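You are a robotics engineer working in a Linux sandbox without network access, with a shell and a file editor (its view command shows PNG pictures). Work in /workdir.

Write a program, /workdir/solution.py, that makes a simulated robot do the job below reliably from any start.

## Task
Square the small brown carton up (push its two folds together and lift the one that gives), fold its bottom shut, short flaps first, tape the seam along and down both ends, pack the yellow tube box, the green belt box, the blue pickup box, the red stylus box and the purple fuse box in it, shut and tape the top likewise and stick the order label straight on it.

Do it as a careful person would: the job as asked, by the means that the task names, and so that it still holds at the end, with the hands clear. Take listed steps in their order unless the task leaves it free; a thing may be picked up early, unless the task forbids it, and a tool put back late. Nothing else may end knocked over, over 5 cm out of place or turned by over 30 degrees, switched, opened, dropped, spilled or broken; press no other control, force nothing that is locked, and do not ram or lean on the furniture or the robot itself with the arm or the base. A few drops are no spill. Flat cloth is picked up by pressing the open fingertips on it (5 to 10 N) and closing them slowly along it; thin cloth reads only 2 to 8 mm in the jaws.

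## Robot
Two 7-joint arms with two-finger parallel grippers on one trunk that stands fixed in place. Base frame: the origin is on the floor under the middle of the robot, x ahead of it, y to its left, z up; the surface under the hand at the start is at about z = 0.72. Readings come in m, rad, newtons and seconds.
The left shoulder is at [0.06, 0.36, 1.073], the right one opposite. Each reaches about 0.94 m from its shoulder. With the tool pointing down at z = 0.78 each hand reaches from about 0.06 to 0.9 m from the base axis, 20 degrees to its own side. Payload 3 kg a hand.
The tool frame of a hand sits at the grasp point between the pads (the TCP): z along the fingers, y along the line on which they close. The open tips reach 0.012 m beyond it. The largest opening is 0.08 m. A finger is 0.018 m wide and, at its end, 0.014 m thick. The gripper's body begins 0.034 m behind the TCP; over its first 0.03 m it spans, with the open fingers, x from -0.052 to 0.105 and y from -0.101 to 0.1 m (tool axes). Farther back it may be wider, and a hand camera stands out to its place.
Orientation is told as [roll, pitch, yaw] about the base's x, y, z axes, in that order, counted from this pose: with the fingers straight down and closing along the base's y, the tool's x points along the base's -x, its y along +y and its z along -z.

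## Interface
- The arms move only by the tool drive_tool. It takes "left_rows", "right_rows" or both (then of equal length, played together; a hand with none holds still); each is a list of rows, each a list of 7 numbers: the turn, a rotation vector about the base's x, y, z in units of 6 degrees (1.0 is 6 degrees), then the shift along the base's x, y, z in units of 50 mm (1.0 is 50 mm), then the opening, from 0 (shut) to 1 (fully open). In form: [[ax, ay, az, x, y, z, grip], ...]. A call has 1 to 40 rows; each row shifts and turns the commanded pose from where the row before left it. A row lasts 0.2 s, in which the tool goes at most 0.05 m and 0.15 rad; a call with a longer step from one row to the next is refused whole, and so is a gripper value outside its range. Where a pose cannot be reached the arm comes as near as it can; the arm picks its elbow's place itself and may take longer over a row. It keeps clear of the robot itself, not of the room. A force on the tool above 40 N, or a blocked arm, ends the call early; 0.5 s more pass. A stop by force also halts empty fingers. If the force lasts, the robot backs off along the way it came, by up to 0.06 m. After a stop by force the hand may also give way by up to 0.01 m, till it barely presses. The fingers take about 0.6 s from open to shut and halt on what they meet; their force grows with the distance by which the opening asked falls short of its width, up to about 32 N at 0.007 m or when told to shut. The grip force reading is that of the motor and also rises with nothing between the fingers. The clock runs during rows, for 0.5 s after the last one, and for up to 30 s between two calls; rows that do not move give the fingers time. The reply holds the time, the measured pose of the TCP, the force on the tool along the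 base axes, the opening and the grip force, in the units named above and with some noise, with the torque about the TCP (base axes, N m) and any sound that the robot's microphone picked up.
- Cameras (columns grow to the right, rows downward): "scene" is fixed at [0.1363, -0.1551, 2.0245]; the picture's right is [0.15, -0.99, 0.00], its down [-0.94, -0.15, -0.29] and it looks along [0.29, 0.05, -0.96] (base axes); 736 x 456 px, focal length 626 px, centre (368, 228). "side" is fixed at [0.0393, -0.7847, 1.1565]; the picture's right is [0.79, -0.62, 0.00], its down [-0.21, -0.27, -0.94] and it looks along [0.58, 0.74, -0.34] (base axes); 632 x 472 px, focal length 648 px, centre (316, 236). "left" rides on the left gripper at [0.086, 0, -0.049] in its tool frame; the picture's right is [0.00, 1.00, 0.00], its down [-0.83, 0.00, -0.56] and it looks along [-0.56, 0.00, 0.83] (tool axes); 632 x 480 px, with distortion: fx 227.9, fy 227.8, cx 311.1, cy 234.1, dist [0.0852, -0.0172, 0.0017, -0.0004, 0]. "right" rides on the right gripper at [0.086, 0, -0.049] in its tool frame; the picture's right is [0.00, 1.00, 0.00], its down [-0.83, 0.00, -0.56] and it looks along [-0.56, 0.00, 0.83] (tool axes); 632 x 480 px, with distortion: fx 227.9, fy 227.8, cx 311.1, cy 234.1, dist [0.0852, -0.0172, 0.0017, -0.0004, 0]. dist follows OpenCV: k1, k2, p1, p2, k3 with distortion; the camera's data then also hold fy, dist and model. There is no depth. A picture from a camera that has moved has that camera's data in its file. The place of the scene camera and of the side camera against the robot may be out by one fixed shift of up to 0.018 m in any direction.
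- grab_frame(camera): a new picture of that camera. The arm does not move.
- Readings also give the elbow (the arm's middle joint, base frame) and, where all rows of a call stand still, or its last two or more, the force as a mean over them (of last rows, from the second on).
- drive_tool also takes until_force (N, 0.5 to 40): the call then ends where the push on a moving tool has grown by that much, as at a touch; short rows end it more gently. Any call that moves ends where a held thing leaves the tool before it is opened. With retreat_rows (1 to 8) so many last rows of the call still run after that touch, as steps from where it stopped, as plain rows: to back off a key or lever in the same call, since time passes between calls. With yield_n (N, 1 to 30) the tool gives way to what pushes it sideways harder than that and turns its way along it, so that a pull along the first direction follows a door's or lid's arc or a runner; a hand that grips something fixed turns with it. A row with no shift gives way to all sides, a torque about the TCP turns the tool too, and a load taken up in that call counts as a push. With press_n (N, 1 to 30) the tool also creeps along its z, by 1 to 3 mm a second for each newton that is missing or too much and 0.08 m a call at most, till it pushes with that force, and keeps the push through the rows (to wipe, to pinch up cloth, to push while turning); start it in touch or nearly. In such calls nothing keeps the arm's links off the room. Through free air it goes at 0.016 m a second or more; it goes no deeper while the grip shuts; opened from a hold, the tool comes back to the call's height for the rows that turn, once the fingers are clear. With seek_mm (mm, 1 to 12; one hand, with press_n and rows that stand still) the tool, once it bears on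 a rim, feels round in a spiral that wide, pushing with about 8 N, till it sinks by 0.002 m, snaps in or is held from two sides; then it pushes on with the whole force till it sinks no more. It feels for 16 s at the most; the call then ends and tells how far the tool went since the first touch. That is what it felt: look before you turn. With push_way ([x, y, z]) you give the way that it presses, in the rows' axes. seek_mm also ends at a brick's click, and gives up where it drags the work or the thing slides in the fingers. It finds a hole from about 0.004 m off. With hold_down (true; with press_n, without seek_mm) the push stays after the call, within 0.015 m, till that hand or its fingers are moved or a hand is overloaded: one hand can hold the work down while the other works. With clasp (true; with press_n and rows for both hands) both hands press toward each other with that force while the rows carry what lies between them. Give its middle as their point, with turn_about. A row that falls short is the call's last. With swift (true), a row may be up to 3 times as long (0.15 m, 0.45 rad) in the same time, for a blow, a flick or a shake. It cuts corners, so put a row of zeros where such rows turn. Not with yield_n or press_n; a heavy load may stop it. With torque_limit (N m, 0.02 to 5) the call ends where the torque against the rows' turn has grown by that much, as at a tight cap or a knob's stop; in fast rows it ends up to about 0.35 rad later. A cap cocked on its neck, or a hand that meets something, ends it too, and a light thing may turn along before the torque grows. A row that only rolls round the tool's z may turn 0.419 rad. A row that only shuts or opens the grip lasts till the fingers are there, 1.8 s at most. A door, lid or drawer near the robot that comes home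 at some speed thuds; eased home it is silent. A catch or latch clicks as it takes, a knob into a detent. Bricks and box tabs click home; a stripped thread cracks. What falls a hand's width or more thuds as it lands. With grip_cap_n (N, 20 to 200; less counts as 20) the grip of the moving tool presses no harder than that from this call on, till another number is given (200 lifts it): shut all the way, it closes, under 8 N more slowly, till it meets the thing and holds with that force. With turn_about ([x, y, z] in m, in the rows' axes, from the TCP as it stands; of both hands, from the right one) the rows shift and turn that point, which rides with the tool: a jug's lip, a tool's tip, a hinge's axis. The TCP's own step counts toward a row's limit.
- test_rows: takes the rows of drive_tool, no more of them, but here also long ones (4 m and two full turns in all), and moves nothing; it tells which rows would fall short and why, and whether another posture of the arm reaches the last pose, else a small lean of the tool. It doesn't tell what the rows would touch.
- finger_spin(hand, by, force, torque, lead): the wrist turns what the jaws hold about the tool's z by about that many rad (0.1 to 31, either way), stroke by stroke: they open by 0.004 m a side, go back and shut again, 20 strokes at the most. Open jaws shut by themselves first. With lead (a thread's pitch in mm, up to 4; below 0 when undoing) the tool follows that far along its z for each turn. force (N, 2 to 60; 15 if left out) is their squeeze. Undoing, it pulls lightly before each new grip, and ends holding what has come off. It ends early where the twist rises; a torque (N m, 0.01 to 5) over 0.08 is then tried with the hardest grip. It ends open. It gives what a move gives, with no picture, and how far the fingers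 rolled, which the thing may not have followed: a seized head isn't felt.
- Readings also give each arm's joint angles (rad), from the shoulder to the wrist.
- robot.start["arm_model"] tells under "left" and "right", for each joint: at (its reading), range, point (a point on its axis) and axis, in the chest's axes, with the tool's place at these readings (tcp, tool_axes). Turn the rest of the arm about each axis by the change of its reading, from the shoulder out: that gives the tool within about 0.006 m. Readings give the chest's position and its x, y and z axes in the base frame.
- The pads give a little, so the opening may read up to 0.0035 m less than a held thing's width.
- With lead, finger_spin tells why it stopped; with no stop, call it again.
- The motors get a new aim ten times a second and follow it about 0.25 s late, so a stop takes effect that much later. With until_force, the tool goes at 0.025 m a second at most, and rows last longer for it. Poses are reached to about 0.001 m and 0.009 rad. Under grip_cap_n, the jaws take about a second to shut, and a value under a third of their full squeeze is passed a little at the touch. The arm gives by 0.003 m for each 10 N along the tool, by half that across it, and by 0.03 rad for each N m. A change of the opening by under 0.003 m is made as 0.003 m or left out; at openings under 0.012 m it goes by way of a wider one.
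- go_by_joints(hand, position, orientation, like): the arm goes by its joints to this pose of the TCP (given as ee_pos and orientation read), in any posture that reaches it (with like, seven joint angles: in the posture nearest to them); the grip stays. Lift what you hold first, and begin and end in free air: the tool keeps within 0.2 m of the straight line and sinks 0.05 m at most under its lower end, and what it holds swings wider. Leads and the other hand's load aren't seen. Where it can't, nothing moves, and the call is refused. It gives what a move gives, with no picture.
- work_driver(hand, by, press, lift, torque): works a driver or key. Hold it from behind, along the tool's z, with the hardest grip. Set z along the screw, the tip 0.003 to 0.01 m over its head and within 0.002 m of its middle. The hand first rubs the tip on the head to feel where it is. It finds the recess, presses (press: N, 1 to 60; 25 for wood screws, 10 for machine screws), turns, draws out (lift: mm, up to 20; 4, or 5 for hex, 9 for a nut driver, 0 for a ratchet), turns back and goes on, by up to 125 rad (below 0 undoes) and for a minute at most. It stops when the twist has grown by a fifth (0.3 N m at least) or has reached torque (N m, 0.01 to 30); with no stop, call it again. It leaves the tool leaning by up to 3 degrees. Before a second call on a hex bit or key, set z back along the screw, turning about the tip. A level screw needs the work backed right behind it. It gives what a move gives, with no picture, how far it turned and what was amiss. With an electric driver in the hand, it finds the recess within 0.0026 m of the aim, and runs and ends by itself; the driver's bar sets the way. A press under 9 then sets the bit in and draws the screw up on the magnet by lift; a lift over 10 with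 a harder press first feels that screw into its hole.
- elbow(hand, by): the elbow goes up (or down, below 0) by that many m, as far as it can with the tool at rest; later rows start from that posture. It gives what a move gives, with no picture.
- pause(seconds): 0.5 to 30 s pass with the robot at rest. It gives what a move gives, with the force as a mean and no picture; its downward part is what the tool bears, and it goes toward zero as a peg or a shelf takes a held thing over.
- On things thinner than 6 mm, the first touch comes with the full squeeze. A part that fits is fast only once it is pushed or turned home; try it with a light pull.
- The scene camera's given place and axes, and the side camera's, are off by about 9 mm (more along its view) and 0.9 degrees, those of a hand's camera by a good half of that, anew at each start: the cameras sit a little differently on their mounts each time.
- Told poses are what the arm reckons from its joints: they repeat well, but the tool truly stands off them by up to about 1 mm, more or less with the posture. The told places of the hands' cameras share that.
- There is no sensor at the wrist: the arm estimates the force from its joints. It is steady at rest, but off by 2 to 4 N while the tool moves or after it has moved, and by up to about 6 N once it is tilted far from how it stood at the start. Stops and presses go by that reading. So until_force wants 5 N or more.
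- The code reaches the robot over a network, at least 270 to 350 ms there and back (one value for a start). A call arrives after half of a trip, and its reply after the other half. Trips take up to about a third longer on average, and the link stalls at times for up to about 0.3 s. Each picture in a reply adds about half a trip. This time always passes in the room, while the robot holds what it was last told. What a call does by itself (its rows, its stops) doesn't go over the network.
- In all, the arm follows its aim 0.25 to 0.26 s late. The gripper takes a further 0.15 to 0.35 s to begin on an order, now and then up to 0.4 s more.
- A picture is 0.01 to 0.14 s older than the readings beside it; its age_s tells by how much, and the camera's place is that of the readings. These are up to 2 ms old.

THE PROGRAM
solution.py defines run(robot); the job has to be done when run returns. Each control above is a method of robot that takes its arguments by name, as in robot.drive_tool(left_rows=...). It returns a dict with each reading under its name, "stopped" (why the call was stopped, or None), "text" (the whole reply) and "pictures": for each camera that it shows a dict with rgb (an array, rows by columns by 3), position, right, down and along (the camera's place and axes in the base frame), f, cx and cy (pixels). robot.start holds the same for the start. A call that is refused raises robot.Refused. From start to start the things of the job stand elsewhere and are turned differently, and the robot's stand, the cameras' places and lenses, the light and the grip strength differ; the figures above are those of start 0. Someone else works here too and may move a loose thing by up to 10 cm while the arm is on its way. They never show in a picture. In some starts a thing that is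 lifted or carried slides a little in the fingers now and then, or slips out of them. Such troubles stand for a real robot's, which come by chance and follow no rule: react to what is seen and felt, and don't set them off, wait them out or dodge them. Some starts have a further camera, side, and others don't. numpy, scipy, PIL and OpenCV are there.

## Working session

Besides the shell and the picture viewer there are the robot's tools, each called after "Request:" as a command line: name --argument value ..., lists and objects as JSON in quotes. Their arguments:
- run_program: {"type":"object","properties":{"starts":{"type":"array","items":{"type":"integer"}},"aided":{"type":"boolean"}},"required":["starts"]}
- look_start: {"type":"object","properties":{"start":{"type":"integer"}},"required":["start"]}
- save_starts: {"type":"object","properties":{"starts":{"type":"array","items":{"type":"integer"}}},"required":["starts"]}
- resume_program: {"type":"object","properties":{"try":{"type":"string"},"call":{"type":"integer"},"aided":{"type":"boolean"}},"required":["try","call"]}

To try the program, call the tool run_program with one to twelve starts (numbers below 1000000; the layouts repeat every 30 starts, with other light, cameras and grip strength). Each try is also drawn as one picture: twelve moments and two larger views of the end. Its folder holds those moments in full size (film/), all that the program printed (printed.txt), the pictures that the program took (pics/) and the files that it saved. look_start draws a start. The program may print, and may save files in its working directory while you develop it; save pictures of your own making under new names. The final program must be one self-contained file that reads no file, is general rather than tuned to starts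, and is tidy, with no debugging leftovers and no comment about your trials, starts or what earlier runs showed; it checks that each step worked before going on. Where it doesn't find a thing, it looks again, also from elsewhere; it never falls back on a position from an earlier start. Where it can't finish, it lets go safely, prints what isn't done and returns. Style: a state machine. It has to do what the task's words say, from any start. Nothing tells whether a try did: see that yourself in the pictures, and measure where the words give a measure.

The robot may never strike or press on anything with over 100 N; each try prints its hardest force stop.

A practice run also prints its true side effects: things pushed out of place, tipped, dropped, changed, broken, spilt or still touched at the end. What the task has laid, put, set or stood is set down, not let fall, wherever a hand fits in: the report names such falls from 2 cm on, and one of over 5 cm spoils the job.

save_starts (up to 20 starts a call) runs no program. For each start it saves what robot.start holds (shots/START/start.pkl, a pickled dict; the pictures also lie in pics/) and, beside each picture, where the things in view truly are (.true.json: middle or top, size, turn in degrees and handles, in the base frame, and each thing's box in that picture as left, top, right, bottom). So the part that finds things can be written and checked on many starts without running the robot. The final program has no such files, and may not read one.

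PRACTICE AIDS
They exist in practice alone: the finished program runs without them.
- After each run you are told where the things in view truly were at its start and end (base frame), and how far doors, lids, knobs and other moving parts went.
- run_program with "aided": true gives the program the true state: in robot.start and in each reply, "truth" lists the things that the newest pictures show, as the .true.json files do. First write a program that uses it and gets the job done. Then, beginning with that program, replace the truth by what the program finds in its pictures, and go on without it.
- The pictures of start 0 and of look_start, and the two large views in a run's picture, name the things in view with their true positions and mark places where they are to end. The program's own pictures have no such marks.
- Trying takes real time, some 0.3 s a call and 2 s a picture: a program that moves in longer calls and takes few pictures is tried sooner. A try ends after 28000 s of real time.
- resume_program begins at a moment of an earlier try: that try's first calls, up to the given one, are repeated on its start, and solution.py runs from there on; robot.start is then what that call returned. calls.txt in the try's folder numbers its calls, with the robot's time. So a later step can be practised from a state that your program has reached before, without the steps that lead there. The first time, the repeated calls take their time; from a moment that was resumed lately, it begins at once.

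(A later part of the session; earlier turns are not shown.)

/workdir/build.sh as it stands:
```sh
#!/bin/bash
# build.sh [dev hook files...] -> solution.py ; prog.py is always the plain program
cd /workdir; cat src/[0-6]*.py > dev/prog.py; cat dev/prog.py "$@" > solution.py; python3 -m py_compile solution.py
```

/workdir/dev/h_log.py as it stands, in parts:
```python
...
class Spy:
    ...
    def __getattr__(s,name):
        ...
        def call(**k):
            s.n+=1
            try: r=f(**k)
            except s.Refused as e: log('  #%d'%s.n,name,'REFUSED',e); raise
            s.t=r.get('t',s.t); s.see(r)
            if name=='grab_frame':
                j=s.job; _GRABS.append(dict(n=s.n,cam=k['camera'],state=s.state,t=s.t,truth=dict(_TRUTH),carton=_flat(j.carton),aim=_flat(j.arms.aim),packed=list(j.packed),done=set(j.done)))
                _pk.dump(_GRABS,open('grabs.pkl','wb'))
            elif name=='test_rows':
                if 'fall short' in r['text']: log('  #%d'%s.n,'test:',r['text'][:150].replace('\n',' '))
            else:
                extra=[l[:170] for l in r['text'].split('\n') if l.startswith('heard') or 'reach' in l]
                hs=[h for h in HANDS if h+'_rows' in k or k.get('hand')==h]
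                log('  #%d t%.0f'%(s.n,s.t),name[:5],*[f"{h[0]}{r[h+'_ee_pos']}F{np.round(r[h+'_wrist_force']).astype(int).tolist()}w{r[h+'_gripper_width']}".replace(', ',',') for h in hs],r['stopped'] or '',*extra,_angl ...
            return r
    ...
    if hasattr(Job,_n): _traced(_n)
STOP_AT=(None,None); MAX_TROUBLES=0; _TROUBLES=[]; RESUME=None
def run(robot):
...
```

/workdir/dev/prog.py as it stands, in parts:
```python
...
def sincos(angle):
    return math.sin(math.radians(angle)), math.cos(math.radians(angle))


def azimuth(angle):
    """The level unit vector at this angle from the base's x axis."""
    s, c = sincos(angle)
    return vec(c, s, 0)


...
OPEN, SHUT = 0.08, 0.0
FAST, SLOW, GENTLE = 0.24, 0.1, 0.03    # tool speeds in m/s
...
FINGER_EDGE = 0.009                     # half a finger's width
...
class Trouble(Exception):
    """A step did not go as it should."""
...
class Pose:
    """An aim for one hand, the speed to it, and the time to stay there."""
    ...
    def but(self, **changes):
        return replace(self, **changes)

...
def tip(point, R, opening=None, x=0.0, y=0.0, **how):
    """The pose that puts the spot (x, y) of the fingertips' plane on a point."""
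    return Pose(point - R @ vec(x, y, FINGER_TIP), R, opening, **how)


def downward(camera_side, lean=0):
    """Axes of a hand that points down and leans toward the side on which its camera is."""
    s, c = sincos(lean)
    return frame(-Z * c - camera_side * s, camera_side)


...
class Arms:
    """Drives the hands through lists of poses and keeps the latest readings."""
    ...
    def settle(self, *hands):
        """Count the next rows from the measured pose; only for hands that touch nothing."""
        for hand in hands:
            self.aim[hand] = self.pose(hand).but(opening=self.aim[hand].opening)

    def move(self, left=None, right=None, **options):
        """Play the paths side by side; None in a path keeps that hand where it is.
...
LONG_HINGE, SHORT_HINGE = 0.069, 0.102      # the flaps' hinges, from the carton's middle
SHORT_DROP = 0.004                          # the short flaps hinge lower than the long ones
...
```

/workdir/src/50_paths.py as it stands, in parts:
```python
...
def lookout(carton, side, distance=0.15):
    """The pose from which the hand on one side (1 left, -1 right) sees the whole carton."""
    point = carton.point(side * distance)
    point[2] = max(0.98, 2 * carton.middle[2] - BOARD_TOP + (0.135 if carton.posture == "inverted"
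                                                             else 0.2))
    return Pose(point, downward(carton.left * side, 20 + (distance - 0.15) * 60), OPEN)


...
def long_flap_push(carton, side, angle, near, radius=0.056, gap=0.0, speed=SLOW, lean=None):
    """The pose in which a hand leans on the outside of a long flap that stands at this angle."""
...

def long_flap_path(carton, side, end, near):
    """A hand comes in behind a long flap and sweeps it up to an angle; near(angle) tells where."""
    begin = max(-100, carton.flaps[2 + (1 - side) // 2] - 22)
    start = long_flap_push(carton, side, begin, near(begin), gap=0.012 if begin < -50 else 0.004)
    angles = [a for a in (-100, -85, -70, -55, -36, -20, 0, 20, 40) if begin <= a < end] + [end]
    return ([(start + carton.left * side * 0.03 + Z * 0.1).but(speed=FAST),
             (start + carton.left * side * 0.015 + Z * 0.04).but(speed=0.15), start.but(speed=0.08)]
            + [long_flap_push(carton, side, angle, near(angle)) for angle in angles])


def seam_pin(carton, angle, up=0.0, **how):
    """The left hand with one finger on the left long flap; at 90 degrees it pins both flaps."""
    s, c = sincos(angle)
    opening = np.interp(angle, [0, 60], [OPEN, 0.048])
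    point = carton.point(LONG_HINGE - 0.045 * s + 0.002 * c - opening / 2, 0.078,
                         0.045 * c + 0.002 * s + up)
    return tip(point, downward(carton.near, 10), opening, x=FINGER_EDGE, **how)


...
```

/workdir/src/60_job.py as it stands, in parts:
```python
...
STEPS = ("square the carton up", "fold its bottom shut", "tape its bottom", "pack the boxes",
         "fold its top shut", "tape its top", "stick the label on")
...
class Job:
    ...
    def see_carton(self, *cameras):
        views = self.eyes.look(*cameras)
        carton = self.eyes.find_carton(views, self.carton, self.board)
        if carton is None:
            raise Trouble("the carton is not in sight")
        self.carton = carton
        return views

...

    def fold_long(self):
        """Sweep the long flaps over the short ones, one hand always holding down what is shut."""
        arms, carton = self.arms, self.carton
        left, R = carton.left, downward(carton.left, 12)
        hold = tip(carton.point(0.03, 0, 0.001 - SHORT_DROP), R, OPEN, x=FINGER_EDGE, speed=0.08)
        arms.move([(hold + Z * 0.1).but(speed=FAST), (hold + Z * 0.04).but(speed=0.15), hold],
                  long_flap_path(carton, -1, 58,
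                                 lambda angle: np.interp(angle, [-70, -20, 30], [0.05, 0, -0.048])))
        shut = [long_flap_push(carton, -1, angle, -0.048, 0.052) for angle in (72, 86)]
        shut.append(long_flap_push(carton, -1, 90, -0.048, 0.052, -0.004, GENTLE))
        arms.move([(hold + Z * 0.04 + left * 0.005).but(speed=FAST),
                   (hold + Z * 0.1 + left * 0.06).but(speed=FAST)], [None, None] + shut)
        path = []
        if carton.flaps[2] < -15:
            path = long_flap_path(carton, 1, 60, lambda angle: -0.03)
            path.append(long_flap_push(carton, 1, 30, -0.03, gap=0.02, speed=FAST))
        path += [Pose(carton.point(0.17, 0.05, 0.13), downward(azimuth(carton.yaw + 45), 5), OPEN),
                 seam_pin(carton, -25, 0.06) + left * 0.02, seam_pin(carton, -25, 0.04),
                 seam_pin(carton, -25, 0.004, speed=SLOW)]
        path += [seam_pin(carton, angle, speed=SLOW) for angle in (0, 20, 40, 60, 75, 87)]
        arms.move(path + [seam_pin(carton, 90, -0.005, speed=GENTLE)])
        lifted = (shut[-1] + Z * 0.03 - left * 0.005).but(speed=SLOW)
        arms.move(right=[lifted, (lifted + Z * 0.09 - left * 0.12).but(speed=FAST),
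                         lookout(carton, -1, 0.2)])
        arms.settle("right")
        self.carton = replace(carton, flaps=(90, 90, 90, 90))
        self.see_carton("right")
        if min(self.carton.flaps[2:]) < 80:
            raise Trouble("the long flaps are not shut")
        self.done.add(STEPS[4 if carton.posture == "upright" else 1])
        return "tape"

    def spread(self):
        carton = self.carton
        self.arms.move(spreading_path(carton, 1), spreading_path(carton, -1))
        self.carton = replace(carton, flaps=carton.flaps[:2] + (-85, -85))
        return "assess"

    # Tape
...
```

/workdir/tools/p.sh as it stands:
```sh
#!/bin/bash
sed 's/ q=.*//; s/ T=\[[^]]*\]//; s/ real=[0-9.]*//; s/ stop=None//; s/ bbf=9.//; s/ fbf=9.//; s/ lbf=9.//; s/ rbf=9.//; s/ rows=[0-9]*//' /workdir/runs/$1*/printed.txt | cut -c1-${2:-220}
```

```bash
cd /workdir; for d in runs/051*; do echo $d; grep -v '^  #' $d/log.txt | cut -c1-150; tail -n 5 $d/log.txt | cut -c1-330; done
```

```text
runs/051_start0
[0] survey t=0 None
[1] square t=13 lying 0.528 -0.151 y0.0 s88 [0 0 0 0]
[2] assess t=37 lying 0.528 -0.186 y0.0 s5 [0 0 0 0]
[3] stand t=42 lying 0.528 -0.184 y-1.0 s3 [0 0 0 0]
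[4] assess t=62 inverted 0.509 -0.172 y113.7 s3 [0 0 0 0]
[5] fold_short t=66 inverted 0.503 -0.174 y114.0 s8 [0 0 0 0]
[6] assess t=81 inverted 0.503 -0.174 y114.0 s8 [62 62  0  0]
[7] fold_long t=82 inverted 0.501 -0.168 y108.0 s3 [59 62 -1  0]
  TROUBLE the long flaps are not shut
END t=100
  #36 t91 drive l[0.4741,-0.0895,0.9957]F[1,0,-1]w0.08 r[0.5521,-0.1718,0.8988]F[0,2,-1]w0.0279  C[0.51,-0.13,0.841]y26t90 bbf1 fbf-2 ftf0 lbf59 lw87 rbf64 rw87
  #37 t97 drive l[0.4333,-0.1971,0.9186]F[1,0,39]w0.0478  C[0.51,-0.135,0.843]y26t87 fbf-2 ftf0 lbf59 ltf0 lw87 rbf64 rw87
  #38 t100 drive r[0.5628,-0.3575,1.089]F[0,3,-1]w0.0796  C[0.51,-0.135,0.843]y26t88 bbf1 bw93 fbf-2 ftf0 lbf59 ltf0 lw87 rbf64
  TROUBLE the long flaps are not shut
END t=100
runs/051_start3
[0] survey t=0 None
[1] clear t=12 lying 0.435 0.001 y0.0 s88 [0 0 0 0]
[2] assess t=38 lying 0.435 0.001 y0.0 s88 [0 0 0 0]
[3] square t=42 lying 0.435 0.001 y0.0 s88 [0 0 0 0]
  TROUBLE stopped in row 32 (right hand): the force on the tool passed its limit at 40 N (the readings are from after the stop); the commanded pose is
END t=57
[3] square t=42 lying 0.435 0.001 y0.0 s88 [0 0 0 0]
  #29 t50 drive l[0.4358,0.1818,0.7438]F[0,-2,0]w0.0 r[0.4194,-0.1356,0.7565]F[0,0,1]w0.08  C[0.435,0.068,0.732]y-90t0 bbf0 bw178 ltf0 lw2 rbf-0 rtf-0 rw2
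  #30 t57 drive l[0.4364,0.0909,0.7508]F[-1,2,1]w0.0 r[0.4195,-0.12,0.8785]F[0,-4,2]w0.08 stopped in row 32 (right hand): the force on the tool passed its limit at 40 N (the readings are from after the stop); the commanded pose is now the measured one C[0.436,-0.024,0.732]y-91t0 bbf0 btf0 bw105 lbf0 ltf0 lw75 rbf-0 rw75
  TROUBLE stopped in row 32 (right hand): the force on the tool passed its limit at 40 N (the readings are from after the stop); the commanded pose is now the measured one
END t=57
runs/051_start9
[0] survey t=0 None
[1] clear t=13 lying 0.535 -0.149 y0.0 s88 [0 0 0 0]
[2] assess t=41 lying 0.535 -0.149 y0.0 s88 [0 0 0 0]
[3] square t=44 lying 0.535 -0.150 y0.0 s88 [0 0 0 0]
[4] assess t=70 lying 0.535 -0.185 y0.0 s5 [0 0 0 0]
[5] stand t=76 lying 0.536 -0.182 y-1.0 s3 [0 0 0 0]
[6] assess t=95 inverted 0.515 -0.170 y112.3 s3 [0 0 0 0]
[7] fold_short t=99 inverted 0.510 -0.171 y113.0 s7 [0 0 0 0]
[8] assess t=114 inverted 0.510 -0.171 y113.0 s7 [62 62  0  0]
[9] fold_long t=116 inverted 0.508 -0.166 y109.0 s3 [59 61 -1  0]
  TROUBLE stopped in row 23 (left hand): the force on the tool passed its limit at 43 N (the readings are from after the stop); the commanded pose is 
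END t=131
  #51 t123 drive l[0.5004,-0.1391,0.8948]F[-7,13,5]w0.0799 r[0.5673,-0.181,0.9329]F[5,-16,3]w0.0274  C[0.516,-0.198,0.853]y25t97 bbf5 bw93 fbf5 ftf1 lbf96 lw87 rbf100 rw87
  #52 t126 drive l[0.4812,-0.085,0.9956]F[-1,1,2]w0.0799 r[0.5605,-0.1683,0.897]F[-2,0,-1]w0.0277  C[0.499,-0.136,0.841]y25t90 bbf1 bw93 fbf-0 ftf-0 lbf59 rbf61 rw87
  #53 t131 drive l[0.4425,-0.1928,0.9212]F[-2,0,4]w0.048 stopped in row 23 (left hand): the force on the tool passed its limit at 43 N (the readings are from after the stop); the commanded pose is now the measured one C[0.501,-0.141,0.841]y27t90 bbf1 fbf-0 ftf0 lbf59 lw87 rbf61 rw87
  TROUBLE stopped in row 23 (left hand): the force on the tool passed its limit at 43 N (the readings are from after the stop); the commanded pose is now the measured one
END t=131
```

```bash
cd /workdir && for f in $(grep -l "0.0105" runs/0[0-4]*/solution.py | tail -n 30); do echo -n "$f "; done; f=$(grep -l "0.0105" runs/0[0-4][0-7]*/solution.py | tail -n 1); echo; sed -n '/^def run/,$p' $f | cut -c1-260 | head -50; tools/p.sh $(basename $(dirname $f)) 200 | tail -n 32
```

```text
runs/010_start0/solution.py runs/048_start1/solution.py runs/048_start11/solution.py runs/048_start15/solution.py runs/048_start16/solution.py runs/048_start18/solution.py runs/048_start20/solution.py runs/048_start25/solution.py runs/048_start3/solution.py runs/048_start4/solution.py runs/048_start5/solution.py runs/048_start6/solution.py runs/048_start9/solution.py runs/049_start18/solution.py runs/049_start20/solution.py runs/049_start3/solution.py 
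def run(robot):
    b=Bot(robot); b.q=True
    c=b.truth('small brown carton')['centre']; xc=c[0]; yl=c[1]+0.1; yr=yl-0.335
    Rr=ori(roll=12); tr=V(0,-0.04,0.012)
    def L(y,a,dz=0):
        R=rot(X,-a)@ori(yaw=90); t=math.radians(a); off=min(0.018*math.cos(t),0.004/max(math.tan(t),1e-6))
        return (V(xc,y+off,0.7320+dz)-R@V(-0.009,0,0.012),R,0)
    Rg=lambda y,z:(V(xc-0.015,y,z)-Rr@tr,Rr,1)
    def at(th):
        t=math.radians(th); pre=np.interp(th,[2,5,10,20,40],[0.0105,0.0105,0.007,0.004,0.002])
        y=yl-0.135*(1-math.cos(t))
        return L(y-pre,np.interp(th,[18,70],[0,38])),Rg(yr+pre-np.interp(th,[2,70],[0,0.002]),0.7335+0.135*math.sin(t)-0.0017)
    def go(ths,v=0.04):
        W=[at(t) for t in ths]; b.move(left=[w[0] for w in W],right=[w[1] for w in W],v=v,tag=f'both th={ths[-1]}',hold=2); b.ang()
    b.move(left=[L(yl+0.005,0,0.1),L(yl+0.005,0,0.012),L(yl+0.005,0)],right=[Rg(yr-0.005,0.84),Rg(yr-0.005,0.749),Rg(yr-0.005,0.7365)],v=[0.22,0.15,0.02],tag='both')
    b.pic('side')
    b.q=False
    go([2],0.03); go([5,8,12,16,20],0.03); go([30,40,50],0.06); go([60,70],0.06); b.pic('side')
    b.move(right=[(b.p['right']+V(0,-0.03,0),),(b.p['right']+V(0,-0.06,0.0),)],v=0.04,hold=3); b.ang()
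    b.pic('side')
    b.r.pause(seconds=3); b.pic('scene'); b.ang()
[1] both left+right t=4.7 
     l p=[0.5281, 0.03, 0.7433] e=[ 0.1  0.  -0.7] er=[-0.   0.1  0.1] F=[-0.1, 0.1, -0.2] w=0.0 gf=24.9
     r p=[0.5128, -0.2868, 0.7569] e=[-0.2  0.6  0.3] er=[0.2 0.1 0.1] F=[0.0, 3.3, -0.1] w=0.08 gf=0.1
[2] pic side 
[3] both th=2 left+right t=7.0 
     l p=[0.529, 0.0245, 0.7437] e=[ 1.  10.1 -0.3] er=[0.7 0.2 0.3] F=[-3.5, 23.99, 5.31] w=0.0 gf=24.3
     r p=[0.5127, -0.2806, 0.7573] e=[-0.3 -8.7  0.7] er=[-0.8  0.  -0.6] F=[-0.28, -21.59, -0.9] w=0.0801 gf=0.1
     A C[0.528, -0.084, 0.732] yaw-91.0 tilt0 bbf=0 bw=178 lbf=0 ltf=0 lw=2 rbf=-0 rw=2
[4] both th=20 left+right t=10.3 
     l p=[0.5283, 0.0178, 0.7434] e=[ 0.3  4.6 -0.8] er=[ 0.1 -0.1  0.2] F=[-0.99, 9.21, -1.75] w=0.0 gf=24.6
     r p=[0.513, -0.2817, 0.7989] e=[ 0.  -2.8  0.9] er=[-0.2  0.  -0.2] F=[1.09, -5.15, -0.2] w=0.08 gf=0.1
     A C[0.528, -0.092, 0.732] yaw-90.0 tilt0 bbf=0 btf=0 bw=161 lbf=0 ltf=0 lw=19 rbf=-0 rw=19
[5] both th=50 left+right t=12.7 
     l p=[0.5289, -0.0238, 0.7456] e=[ 0.9  4.7 -1. ] er=[0.2 0.  0.2] F=[-0.73, 10.56, -1.96] w=0.0 gf=24.6
     r p=[0.5138, -0.284, 0.8581] e=[ 0.8 -2.2  2.8] er=[-0.5 -0.1 -0.1] F=[-0.01, -5.7, 5.41] w=0.08 gf=0.1
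     A C[0.529, -0.136, 0.735] yaw-90.0 tilt2 bbf=0 btf=0 bw=127 lbf=0 ltf=0 lw=53 rbf=-0 rw=53
[6] both th=70 left+right t=14.8 
     l p=[0.5301, -0.0645, 0.7466] e=[ 2.1  4.9 -0.4] er=[-0.3 -0.2  0.2] F=[-1.08, 10.91, -1.15] w=0.0 gf=24.9
     r p=[0.5132, -0.284, 0.8813] e=[ 0.2 -1.6  2.6] er=[-0.6 -0.2 -0.4] F=[-0.45, -4.88, 3.51] w=0.08 gf=0.1
     A C[0.529, -0.179, 0.737] yaw-91.0 tilt3 bbf=0 btf=0 bw=105 lbf=0 ltf=0 lw=75 rbf=-0 rw=75
[7] pic side 
[8]  right t=18.3 
     r p=[0.5125, -0.342, 0.8789] e=[-0.5  0.4  0.2] er=[-0.  -0.1 -0.1] F=[1.61, 1.97, 0.16] w=0.08 gf=0.2
     A C[0.527, -0.184, 0.741] yaw-89.0 tilt5 bbf=0 btf=0 bw=139 lbf=0 ltf=0 lw=41 rbf=-0 rw=41
[9] pic side 
[10] pic scene 
     A C[0.527, -0.184, 0.741] yaw-89.0 tilt5 bbf=0 btf=0 bw=140 lbf=0 ltf=0 lw=40 rbf=-0 rw=40
```

```bash
cd /workdir && for r in 011 012 013 014; do echo "== $r"; sed -n '/^def run/,$p' runs/${r}_start0/solution.py | cut -c1-230 | head -16; done | head -60; for r in 012 013; do echo == $r; tools/p.sh $r 150 | grep -v pic | tail -n 22; done
```

```text
== 011
def run(robot):
    b=Bot(robot); b.g['left']=0; b.g['right']=1
    tl=V(0.009,0,0.012); tr=V(0,-0.04,0.012)
    b.p['left']=b.p['left']-V(0.0021,0.0049,-0.0004); b.p['right']=b.p['right']-V(0.0002,-0.0016,0.0026)
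    b.R['left']=rot(X,-38)@ori(yaw=90); b.R['right']=ori(roll=12)
    def corners(ph,be,sh):
        H=V(0,-0.279+sh,0.7335); ph=math.radians(ph); be=math.radians(be)
        return H+0.2*V(0,math.cos(be),math.sin(be)),H+0.135*V(0,-math.cos(ph),math.sin(ph))
    l0,r0=corners(72,3,0); el=b.p['left']+b.R['left']@tl-l0; er=b.p['right']+b.R['right']@tr-r0
    def at(ph,be,sh,a,r,rel=0):
        l,q=corners(ph,be,sh); Rl=rot(X,-a)@ori(yaw=90); Rr=ori(roll=r)
        return (l+el-Rl@tl+V(0,rel,0),Rl,0),(q+er-Rr@tr-V(0,rel,0),Rr,1)
    def go(W,v=0.06):
        W=[at(*w) for w in W]; b.move(left=[w[0] for w in W],right=[w[1] for w in W],v=v,w=0.4,tag=f'both',hold=2); b.ang()
    go([(72,10,0.02,42,18),(74,16,0.04,50,24)])
    go([(82,22,0.06,60,30),(90,26,0.07,66,34)]); b.pic('side')
== 012
def run(robot):
    b=Bot(robot)
    b.show('gun')
    b.move(right=[(V(0.59,-0.521,0.87),ori(),0.5)],left=[(V(0.5,0.1,1.05),)],tag='right'); b.pic('right'); b.show('gun')
    b.move(right=[(V(0.59,-0.521,0.785),)],v=0.1,tag='right')
    b.move(right=[(V(0.59,-0.521,0.760),)],v=0.015,tag='right',until_force=6)
    b.move(right=[(b.p['right']+V(0,0,0.002),),(None,None,0)],hold=5,tag='right'); b.pic('side'); b.show('gun')
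    b.move(right=[(b.p['right']+V(0,0,0.06),)],v=0.05,hold=3,tag='right'); b.pic('side'); b.show('gun')
    b.pic('right'); b.show('gun')
== 013
def run(robot):
    b=Bot(robot); b.q=True
    b.move(right=[(V(0.59,-0.45,0.93),ori(yaw=90),0.5),(V(0.59,-0.521,0.87),ori(yaw=179.9),0.5),(V(0.59,-0.521,0.785),),(V(0.59,-0.521,0.774),)],v=[.2,.2,.1,.02],tag='right')
    b.move(right=[(None,None,0)],hold=4,tag='right')
    p0=V(0.55,-0.09,0.742+0.012); t=np.cross(Z,V(math.cos(2.618),math.sin(2.618),0))
    Rl=rot(X,-30)@ori(yaw=90)
    b.move(right=[(V(0.59,-0.521,0.95),),gunpose(p0+V(0,-0.1,0.08),150,55),gunpose(p0+V(0,0,0.02),150,55)],left=[(V(0.45,0.1,0.95),Rl,0),(V(0.44,-0.02,0.80),),(V(0.44,-0.02,0.762),)],tag='both')
    b.move(left=[(V(0.44,-0.02,0.74),)],v=0.015,until_force=10,tag='left')
    b.pic('side'); b.show('gun'); b.pic('right')
    b.move(right=[gunpose(p0-V(0,0,0.015),150,55)],v=0.015,until_force=6,tag='right'); b.pic('side'); b.show('gun')
== 014
def run(robot):
    b=Bot(robot); b.g['left']=b.g['right']=0
    t=np.cross(Z,V(math.cos(2.618),math.sin(2.618),0))
    p0=V(0.55,-0.09,0.7515)
    b.move(left=[(b.p['left']-V(0,0,0.005),)],right=[gunpose(p0,150,55)],v=0.02,hold=2,tag='both')
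    for s in (0.02,0.06,0.12):
        b.move(right=[gunpose(p0+s*t,150,55)],v=0.04,hold=0,tag='both'); 
    b.pic('side'); b.show('gun','tape'); b.ang()
    p1=p0+0.12*t
    b.move(right=[gunpose(p1,150,e) for e in (70,85,100,110)],tag='right',w=0.5); b.pic('side'); b.show('gun')
== 012
[1] right left+right t=2.3 
     l p=[0.5007, 0.1005, 1.0493] e=[ 0.7  0.5 -0.7] er=[0.  0.  0.1] F=[-1.0, 1.2, -0.5] w=0.08 gf=0.0
     r p=[0.5902, -0.5213, 0.8708] e=[ 0.2 -0.3  0.8] er=[0.1 0.  0.1] F=[0.1, 1.8, -1.1] w=0.04 gf=0.0
     T {'name': 'red tape gun', 'centre': [0.552, -0.537, 0.759], 'size': [0.307, 0.125, 0.058], 'yaw': 180.0, 'tilt': 0, 'foot_top_z': [0.73, 0.788]}
[3] right right t=4.7 
     r p=[0.5896, -0.5212, 0.7855] e=[-0.4 -0.2  0.5] er=[-0.  -0.1 -0.1] F=[0.1, 2.3, 1.9] w=0.04 gf=0.1
[4] right right t=6.8 stop=stopped in row 7 (right hand): the force on the tool changed by as much as was asked; the commanded pose now lies on the ro
     r p=[0.5897, -0.521, 0.7717] e=[-0.3  0.  11.7] er=[ 0.1 -0.1  0. ] F=[0.6, 1.5, 0.1] w=0.04 gf=0.1
[5] right right t=9.5 
     r p=[0.5894, -0.5208, 0.7741] e=[-0.3  0.2  0.4] er=[-0.1 -0.1 -0.1] F=[-1.01, 1.77, 1.58] w=0.0218 gf=32.3
     T {'name': 'red tape gun', 'centre': [0.551, -0.538, 0.759], 'size': [0.307, 0.125, 0.058], 'yaw': 180.0, 'tilt': 0, 'foot_top_z': [0.73, 0.788]}
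[7] right right t=12.6 
     r p=[0.5898, -0.5212, 0.834] e=[ 0.1 -0.2  0.3] er=[0.1 0.1 0. ] F=[0.84, 2.13, -4.18] w=0.0218 gf=31.7
     T {'name': 'red tape gun', 'centre': [0.552, -0.538, 0.819], 'size': [0.307, 0.125, 0.058], 'yaw': 180.0, 'tilt': 0, 'foot_top_z': [0.789, 0.849]
     T {'name': 'red tape gun', 'centre': [0.552, -0.538, 0.819], 'size': [0.307, 0.125, 0.058], 'yaw': 180.0, 'tilt': 0, 'foot_top_z': [0.789, 0.849]
== 013
[1] right right t=7.1 
     r p=[0.5895, -0.5204, 0.7739] e=[-0.5  0.6 -0.1] er=[0.1 0.3 0. ] F=[2.8, 1.8, 0.4] w=0.04 gf=0.0
[2] right right t=9.4 
     r p=[0.5891, -0.5204, 0.774] e=[-0.9  0.6  0. ] er=[ 0.1  0.2 -0.1] F=[1.75, 2.66, 1.12] w=0.0218 gf=31.6
[3] both left+right t=17.6 
     l p=[0.4388, -0.0218, 0.7616] e=[-1.2 -1.8 -0.4] er=[-0.3 -0.2 -0.2] F=[-0.4, 1.1, -0.4] w=0.0 gf=24.7
     r p=[0.5257, -0.1611, 0.9405] e=[-0.1  0.8  0.1] er=[-0.4  0.3  0. ] F=[1.7, 4.4, -3.4] w=0.0218 gf=31.7
[4] left left t=19.5 stop=stopped in row 5 (left hand): the force on the tool changed by as much as was asked; the commanded pose now lies on the row'
     l p=[0.4386, -0.021, 0.7533] e=[-1.4 -1.  13.3] er=[-0.3 -0.2 -0.1] F=[-0.9, 0.8, 0.3] w=0.0 gf=25.3
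     T {'name': 'red tape gun', 'centre': [0.531, -0.124, 0.92], 'size': [0.307, 0.125, 0.058], 'yaw': 60.0, 'tilt': 90, 'foot_top_z': [0.758, 1.081]}
[7] right right t=23.4 stop=stopped in row 10 (right hand): the force on the tool changed by as much as was asked; the commanded pose now lies on the 
     r p=[0.5265, -0.1617, 0.9185] e=[ 0.7  0.2 13.1] er=[ 0.5 -0.7  0.1] F=[1.4, 3.7, -1.7] w=0.0218 gf=32.1
     T {'name': 'red tape gun', 'centre': [0.531, -0.124, 0.898], 'size': [0.307, 0.125, 0.058], 'yaw': 60.0, 'tilt': 90, 'foot_top_z': [0.736, 1.059]
```

```bash
cd /workdir && grep -l "sc(73)\|radians(73)\|124" runs/0[1-4][0-9]_start0/solution.py | while read f; do sed -n '/^def run/,$p' $f | grep -q "124" && echo $f; done
```

```text
runs/018_start0/solution.py
```

```bash
cd /workdir && sed -n '/^def run/,$p' runs/018_start0/solution.py | cut -c1-250 | head -24; tools/p.sh 018 150 | grep -v pic | head -n 28
```

```text
def run(robot):
    b=Bot(robot); b.g['left']=0; b.g['right']=1
    tr=V(0,-0.04,0.012)
    b.p['left']=b.p['left']-V(0.0021,0.0049,-0.0004); b.p['right']=b.p['right']-V(0.0002,-0.0016,0.0026)
    b.R['left']=rot(X,-38)@ori(yaw=90); b.R['right']=ori(roll=12)
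    c=b.p['right']+b.R['right']@tr; print(c)
    H=V(c[0],c[1],0)+V(0,0.135*math.cos(math.radians(73)),0.7335)
    def at(th,dz,r=3):
        t=math.radians(th); R=ori(roll=r)
        return (H+0.135*V(0,-math.cos(t),math.sin(t))+V(0,0,dz)-R@tr,R,1)
    b.move(right=[at(76,-0.006)],v=0.03,w=0.3,tag='both',hold=1); b.ang()
    b.move(right=[at(80,-0.006),at(90,-0.006)],left=[(b.p['left']+V(0,0.012,0.01),),(b.p['left']+V(0,0.03,0.04),)],v=0.08,tag='both',hold=1); b.ang()
    b.move(right=[at(100,-0.005),at(112,-0.004),at(124,-0.003)],left=[(b.p['left']+V(0,0.05,0.05),),(b.p['left']+V(0,0.1,0.1),),(b.p['left']+V(0,0.15,0.12),)],v=0.15,tag='both',hold=1); b.ang(); b.pic('side'); b.ang()
    b.move(right=[at(135,-0.002),at(146,-0.001),at(157,0.0)],v=0.1,tag='right',hold=1); b.ang(); b.pic('side'); b.ang()
    b.move(right=[at(140,0.0),at(125,0.002),at(110,0.004),at(100,0.008),at(90,0.02),at(85,0.05)],v=0.1,tag='right',hold=1); b.ang(); b.pic('side'); b.ang()
[ 0.5131     -0.31883096  0.85894576]
[1] both right t=16.4 
     l p=[0.5302, -0.0633, 0.7453] e=[ 2.2  6.2 -1.7] er=[-1.4 -0.   0.3] F=[0.6, 14.7, -4.6] w=0.0 gf=24.7
     r p=[0.514, -0.276, 0.8796] e=[ 0.9 -3.3  7. ] er=[ 1.3 -0.2 -0.4] F=[-4.6, -12.5, 14.6] w=0.08 gf=0.1
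     A C[0.53, -0.18, 0.735] yaw-91.0 tilt2 bbf=0 btf=0 bw=104 lbf=0 ltf=0 lw=76 rbf=-0 rtf=-0 rw=76
[2] both left+right t=18.2 
     l p=[0.5275, -0.0389, 0.7872] e=[-0.5  0.6  0.2] er=[-0.1  0.1 -0.1] F=[0.0, 1.0, -0.2] w=0.0 gf=24.5
     r p=[0.5144, -0.2398, 0.8828] e=[1.3 0.2 6.2] er=[-0.2 -0.3 -0.1] F=[-0.1, -0.2, 13.7] w=0.08 gf=0.0
     A C[0.529, -0.177, 0.732] yaw-91.0 tilt0 bbf=0 btf=0 bw=91 lbf=0 ltf=0 lw=89 rbf=-0 rtf=-0 rw=89
[3] both left+right t=20.9 
     l p=[0.5272, 0.1115, 0.9074] e=[-0.8  1.   0.4] er=[-0.1  0.1 -0.1] F=[-0.7, 0.6, -1.1] w=0.0 gf=25.3
     r p=[0.5141, -0.1609, 0.8613] e=[1.  3.7 4.8] er=[-0.3 -0.5  0.2] F=[2.4, 5.6, 10.2] w=0.079 gf=0.0
     A C[0.529, -0.177, 0.732] yaw-91.0 tilt0 bbf=0 btf=0 bw=56 fbf=0 lw=124 rbf=-0 rtf=-0 rw=124
     A C[0.529, -0.177, 0.732] yaw-91.0 tilt0 bbf=0 btf=0 bw=56 fbf=0 lbf=0 lw=124 rbf=-0 rtf=-0 rw=124
[5] right right t=23.1 stop=stopped in row 5 (right hand): the force on the tool passed its limit at 43 N (the readings are from after the stop); the 
     r p=[0.5159, -0.1398, 0.8449] e=[  2.8 -24.   44.6] er=[-2.  -0.1 -0.5] F=[2.0, 2.2, 0.4] w=0.0798 gf=0.0
     A C[0.529, -0.175, 0.732] yaw-91.0 tilt0 bbf=0 btf=0 bw=45 fbf=0 lbf=0 lw=135 rbf=-0 rtf=-0 rw=135
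     A C[0.529, -0.175, 0.732] yaw-91.0 tilt0 bbf=0 btf=0 bw=45 fbf=0 lbf=0 lw=135 rbf=-0 rtf=-0 rw=135
[7] right right t=26.8 
     r p=[0.513, -0.253, 0.9309] e=[-0.1 -1.2 -1.2] er=[ 0.3  0.1 -0. ] F=[1.0, 0.4, -1.0] w=0.08 gf=0.0
     A C[0.528, -0.179, 0.732] yaw-91.0 tilt0 bbf=0 btf=0 bw=97 fbf=0 lbf=0 lw=83 rbf=-0 rtf=-0 rw=83
     A C[0.528, -0.179, 0.732] yaw-91.0 tilt0 bbf=0 btf=0 bw=97 lbf=0 lw=83 rbf=-0 rtf=-0 rw=83
```

```bash
cd /workdir && python3 - <<'E'
s=open('src/50_paths.py').read()
s=s.replace('''def seam_pin(''','''def long_flap_drag(carton, side, angle, down=0.0, speed=0.07):
    """Fingertips on the edge of a long flap: dragging it so does not topple an empty carton."""
    s, c = sincos(angle)
    inward = -carton.left * side
    down += np.interp(angle, [0, 20, 45, 70], [0.0055, 0.005, 0.003, 0])
    hinge = carton.point(side * LONG_HINGE, 0.075 if side > 0 else -0.045, -down)
    if side > 0:
        point = hinge + inward * 0.069 * s + Z * (0.069 * c + 0.002 * s)
        return tip(point, downward(carton.near, 10), SHUT, x=FINGER_EDGE, speed=speed)
    R = downward(-inward, np.interp(angle, [0, 45], [22, 42]))
    if angle < 48:
        return tip(hinge + 0.069 * (inward * s + Z * c), R, SHUT, x=-0.002, speed=speed)
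    point = hinge + 0.058 * (inward * s + Z * c) + 0.002 * (Z * s - inward * c)
    return tip(point, R, SHUT, x=FINGER_EDGE, speed=speed)


def dragging_path(carton, side, end):
    """A hand comes down on the edge of a long flap and drags it inward to an angle."""
    begin = min(45, carton.flaps[2 + (1 - side) // 2])
    start = long_flap_drag(carton, side, begin, speed=GENTLE)
    return ([(start + carton.left * side * 0.03 + Z * 0.06).but(speed=FAST),
             (start + Z * 0.03).but(speed=0.15), (start + Z * 0.014).but(speed=0.08),
             start.but(wait=0.2)]
            + [long_flap_drag(carton, side, angle) for angle in (8, 15, 30, 45, 60, 75, 90)
               if begin < angle <= end])


def seam_pin(''')
s=s.replace("def long_flap_path(carton, side, end, near):","def sweeping_path(carton, side, end, near):")
open('src/50_paths.py','w').write(s)
s=open('src/60_job.py').read()
old=s[s.index("    def fold_long(self):"):s.index("    def spread(self):")]
new='''    def fold_long(self):
        """Fold the long flaps over the short ones, one hand always holding down what is shut."""
        arms, carton = self.arms, self.carton
        left, upright = carton.left, carton.posture == "upright"
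        if upright:
            rising = sweeping_path(carton, -1, 58, lambda angle: np.interp(
                angle, [-70, -20, 30], [0.05, 0, -0.048]))
            shutting = [long_flap_push(carton, -1, angle, -0.048, 0.052) for angle in (72, 86)]
            shutting.append(long_flap_push(carton, -1, 90, -0.048, 0.052, -0.004, GENTLE))
            pinning = sweeping_path(carton, 1, 60, lambda angle: -0.03)
            pinning += [long_flap_push(carton, 1, 30, -0.03, gap=0.02, speed=FAST),
                        Pose(carton.point(0.17, 0.05, 0.13), downward(azimuth(carton.yaw + 45), 5)),
                        seam_pin(carton, -25, 0.06) + left * 0.02, seam_pin(carton, -25, 0.04),
                        seam_pin(carton, -25, 0.004, speed=SLOW)]
            pinning += [seam_pin(carton, angle, speed=SLOW) for angle in (0, 20, 40, 60, 75, 87)]
            pinning.append(seam_pin(carton, 90, -0.005, speed=GENTLE))
        else:
            rising = dragging_path(carton, -1, 60)
            shutting = [long_flap_drag(carton, -1, angle) for angle in (75, 88)]
            pinning = dragging_path(carton, 1, 90) + [long_flap_drag(carton, 1, 90, 0.004, GENTLE)]
        hold = tip(carton.point(0.029, 0, 0.001 - SHORT_DROP), downward(left, 12), OPEN,
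                   x=FINGER_EDGE, speed=0.08)
        arms.move([(hold + Z * 0.1).but(speed=FAST), (hold + Z * 0.04).but(speed=0.15), hold], rising)
        arms.move([(hold + Z * 0.04 + left * 0.005).but(speed=FAST),
                   (hold + Z * 0.1 + left * 0.05).but(speed=FAST)], [None, None] + shutting)
        arms.move(pinning)
        lifted = (shutting[-1] + Z * 0.03 - left * 0.01).but(speed=SLOW)
        arms.move(right=[lifted, (lifted + Z * 0.09 - left * 0.12).but(speed=FAST),
                         lookout(carton, -1, 0.2)])
        arms.settle("right")
        self.carton = replace(carton, flaps=(90, 90, 90, 90))
        self.see_carton("right")
        if min(self.carton.flaps[2:]) < 80:
            raise Trouble("the long flaps are not shut")
        self.done.add(STEPS[4 if upright else 1])
        return "tape"

'''
s=s.replace(old,new); open('src/60_job.py','w').write(s)
s=open('dev/h_log.py').read()
s=s.replace("STOP_AT=(None,None);","""_move=Arms.move
def _stepwise(self,left=None,right=None,**o):
    if self.robot.state not in STEPWISE or o: return _move(self,left,right,**o)
    for a,b in itertools.zip_longest(left or [],right or []):
        if a or b: _move(self,a and [a],b and [b])
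Arms.move=_stepwise; STEPWISE=()
STOP_AT=(None,None);""")
s=s.replace('''w{r[h+'_gripper_width']}"''','''w{r[h+'_gripper_width']}"''')
open('dev/h_log.py','w').write(s)
E
echo "
STEPWISE=('square',); STOP_AT=('stand',None)
Job.in_the_way=lambda s,b: False" > dev/h_opt.py; ./build.sh dev/h_log.py dev/h_truth.py dev/h_opt.py
```

```text
(no output)
```

Request:
run_program --starts '[3,1]' --aided true

```text
start 3: the program ran to its end; ended at 69 s after 43 calls; force stops 0; side effects: none; picture: runs/052_start3/film.png
truly, at the start (base frame, m): small brown carton middle [0.435, 0.068, 0.732], turned -90.0 degrees; yellow tube box middle [0.585, 0.255, 0.747], turned -90.0 degrees; small brown carton inside top [0.398, 0.067, 0.801], turned -90.0 degrees; green belt box middle [0.505, 0.255, 0.741], turned -90.0 degrees; blue pickup box middle [0.366, 0.329, 0.747], turned 95.0 degrees; red stylus box middle [0.651, 0.192, 0.733], turned 96.0 degrees; purple fuse box middle [0.34, 0.255, 0.741], turned -90.0 degrees; order label middle [0.523, -0.258, 0.805], turned -90.0 degrees; small brown carton back wall middle [0.435, -0.067, 0.74], turned to 178.0 degrees (shut 90.0, open 0.0); small brown carton back bottom flap middle [0.357, -0.067, 0.74], turned to 0.0 degrees (shut 90.0, open 0.0); small brown carton back top flap middle [0.513, -0.067, 0.74], turned to 0.0 degrees (shut 90.0, open 0.0); packing job board middle [0.46, -0.05, 0.725], turned -90.0 degrees; small brown carton front bottom flap middle [0.357, 0.068, 0.732], turned to 0.0 degrees (shut 90.0, open 0.0); small brown carton left wall middle [0.435, 0.1, 0.738], turned to 2.0 degrees (shut 90.0, open 0.0); small brown carton left bottom flap middle [0.361, 0.1, 0.738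], turned to 0.0 degrees (shut 90.0, open 0.0); small brown carton front top flap middle [0.513, 0.068, 0.732], turned to 0.0 degrees (shut 90.0, open 0.0)
truly, at the end (base frame, m): small brown carton middle [0.438, -0.023, 0.732], turned -92.0 degrees; yellow tube box middle [0.585, 0.255, 0.747], turned -90.0 degrees; small brown carton inside top [0.401, -0.022, 0.801], turned -92.0 degrees; green belt box middle [0.505, 0.255, 0.741], turned -90.0 degrees; blue pickup box middle [0.366, 0.329, 0.747], turned 95.0 degrees; red stylus box middle [0.651, 0.192, 0.733], turned 96.0 degrees; purple fuse box middle [0.34, 0.255, 0.741], turned -90.0 degrees; order label middle [0.523, -0.258, 0.805], turned -90.0 degrees; small brown carton back wall middle [0.438, -0.026, 0.87], turned to 91.4 degrees (shut 90.0, open 0.0); small brown carton back bottom flap middle [0.361, -0.024, 0.87], turned to 0.0 degrees (shut 90.0, open 0.0); small brown carton back top flap middle [0.516, -0.028, 0.87], turned to 0.0 degrees (shut 90.0, open 0.0); small brown carton left wall middle [0.441, 0.078, 0.801], turned to 88.6 degrees (shut 90.0, open 0.0); small brown carton right wall middle [0.436, -0.126, 0.801], turned to 88.6 degrees (shut 90.0, open 0.0); small brown carton left bottom flap middle [0.367, 0.08, 0.801], turned to 0.0 degrees (shut 90.0, open 0.0); small brown carton left top flap middle [0.515, 0.076, 0.801], turned to 0.0 degrees (shut 90.0, open 0.0); small brown carton right top flap middle [0.509, -0.128, 0.801], turned to -0.0 degrees (shut 90.0, open 0.0)
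truly, parts that move: small brown carton back wall turns from 90 (shut) to 0 (open) degrees: 178 at the start, 45 to 178 on the way, 91.4 at the end; small brown carton back bottom flap turns from 90 (shut) to 0 (open) degrees: 0 at the start, 0 to 0 on the way, 0 at the end; small brown carton back top flap turns from 90 (shut) to 0 (open) degrees: 0 at the start, 0 to 0 on the way, 0 at the end; small brown carton front bottom flap turns from 90 (shut) to 0 (open) degrees: 0 at the start, 0 to 0.3 on the way, 0.3 at the end; small brown carton left wall turns from 90 (shut) to 0 (open) degrees: 2 at the start, 2 to 135 on the way, 88.6 at the end; small brown carton left bottom flap turns from 90 (shut) to 0 (open) degrees: 0 at the start, 0 to 0 on the way, 0 at the end; small brown carton front top flap turns from 90 (shut) to 0 (open) degrees: 0 at the start, 0 to 0 on the way, 0 at the end; small brown carton left top flap turns from 90 (shut) to 0 (open) degrees: 0 at the start, 0 to 0 on the way, 0 at the end

start 1: the program ran to its end; ended at 64 s after 42 calls; force stops 0; side effects: none; picture: runs/052_start1/film.png
truly, at the start (base frame, m): small brown carton middle [0.635, 0.118, 0.732], turned -90.0 degrees; yellow tube box middle [0.857, 0.286, 0.742], turned 63.0 degrees; small brown carton inside top [0.598, 0.117, 0.801], turned -90.0 degrees; green belt box middle [0.705, 0.305, 0.741], turned -90.0 degrees; blue pickup box middle [0.538, 0.398, 0.745], turned 97.0 degrees; red stylus box middle [0.62, 0.27, 0.743], turned -90.0 degrees; purple fuse box middle [0.562, 0.3, 0.741], turned -116.0 degrees; order label middle [0.723, -0.208, 0.805], turned -90.0 degrees; small brown carton back bottom flap middle [0.557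, -0.017, 0.74], turned to 0.0 degrees (shut 90.0, open 0.0); small brown carton right bottom flap middle [0.561, -0.05, 0.734], turned to -0.0 degrees (shut 90.0, open 0.0); small brown carton back wall middle [0.635, -0.017, 0.74], turned to 178.0 degrees (shut 90.0, open 0.0); small brown carton front bottom flap middle [0.557, 0.118, 0.732], turned to 0.0 degrees (shut 90.0, open 0.0); small brown carton left bottom flap middle [0.561, 0.15, 0.738], turned to 0.0 degrees (shut 90.0, open 0.0); packing job board middle [0.66, 0.0, 0.725], turned -90.0 degrees; small brown carton back top flap middle [0.713, -0.017, 0.74], turned to 0.0 degrees (shut 90.0, open 0.0); small brown carton left wall middle [0.635, 0.15, 0.738], turned to 2.0 degrees (shut 90.0, open 0.0)
truly, at the end (base frame, m): small brown carton middle [0.637, 0.023, 0.732], turned -90.0 degrees; yellow tube box middle [0.857, 0.286, 0.742], turned 64.0 degrees; small brown carton inside top [0.6, 0.023, 0.801], turned -90.0 degrees; green belt box middle [0.705, 0.305, 0.741], turned -90.0 degrees; blue pickup box middle [0.538, 0.398, 0.745], turned 97.0 degrees; red stylus box middle [0.62, 0.27, 0.743], turned -90.0 degrees; purple fuse box middle [0.562, 0.3, 0.741], turned -116.0 degrees; order label middle [0.723, -0.208, 0.805], turned -90.0 degrees; small brown carton back wall middle [0.637, 0.02, 0.87], turned to 91.3 degrees (shut 90.0, open 0.0); small brown carton back bottom flap middle [0.559, 0.021, 0.87], turned to 0.0 degrees (shut 90.0, open 0.0); small brown carton back top flap middle [0.714, 0.02, 0.87], turned to 0.0 degrees (shut 90.0, open 0.0); small brown carton left wall middle [0.638, 0.123, 0.801], turned to 88.7 degrees (shut 90.0, open 0.0); small brown carton right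 wall middle [0.636, -0.08, 0.801], turned to 88.7 degrees (shut 90.0, open 0.0); small brown carton left bottom flap middle [0.564, 0.124, 0.801], turned to 0.0 degrees (shut 90.0, open 0.0); small brown carton left top flap middle [0.711, 0.123, 0.801], turned to 0.0 degrees (shut 90.0, open 0.0); small brown carton right top flap middle [0.71, -0.081, 0.801], turned to -0.0 degrees (shut 90.0, open 0.0)
truly, parts that move: small brown carton back bottom flap turns from 90 (shut) to 0 (open) degrees: 0 at the start, 0 to 0 on the way, 0 at the end; small brown carton right bottom flap turns from 90 (shut) to 0 (open) degrees: -0 at the start, -0 to -0 on the way, -0 at the end; small brown carton back wall turns from 90 (shut) to 0 (open) degrees: 178 at the start, 45 to 178 on the way, 91.3 at the end; small brown carton front bottom flap turns from 90 (shut) to 0 (open) degrees: 0 at the start, 0 to 0.2 on the way, 0.2 at the end; small brown carton left bottom flap turns from 90 (shut) to 0 (open) degrees: 0 at the start, 0 to 0 on the way, 0 at the end; small brown carton back top flap turns from 90 (shut) to 0 (open) degrees: 0 at the start, 0 to 0 on the way, 0 at the end; small brown carton left wall turns from 90 (shut) to 0 (open) degrees: 2 at the start, 2 to 135 on the way, 88.7 at the end; small brown carton left top flap turns from 90 (shut) to 0 (open) degrees: 0 at the start, 0 to 0 on the way, 0 at the end
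```

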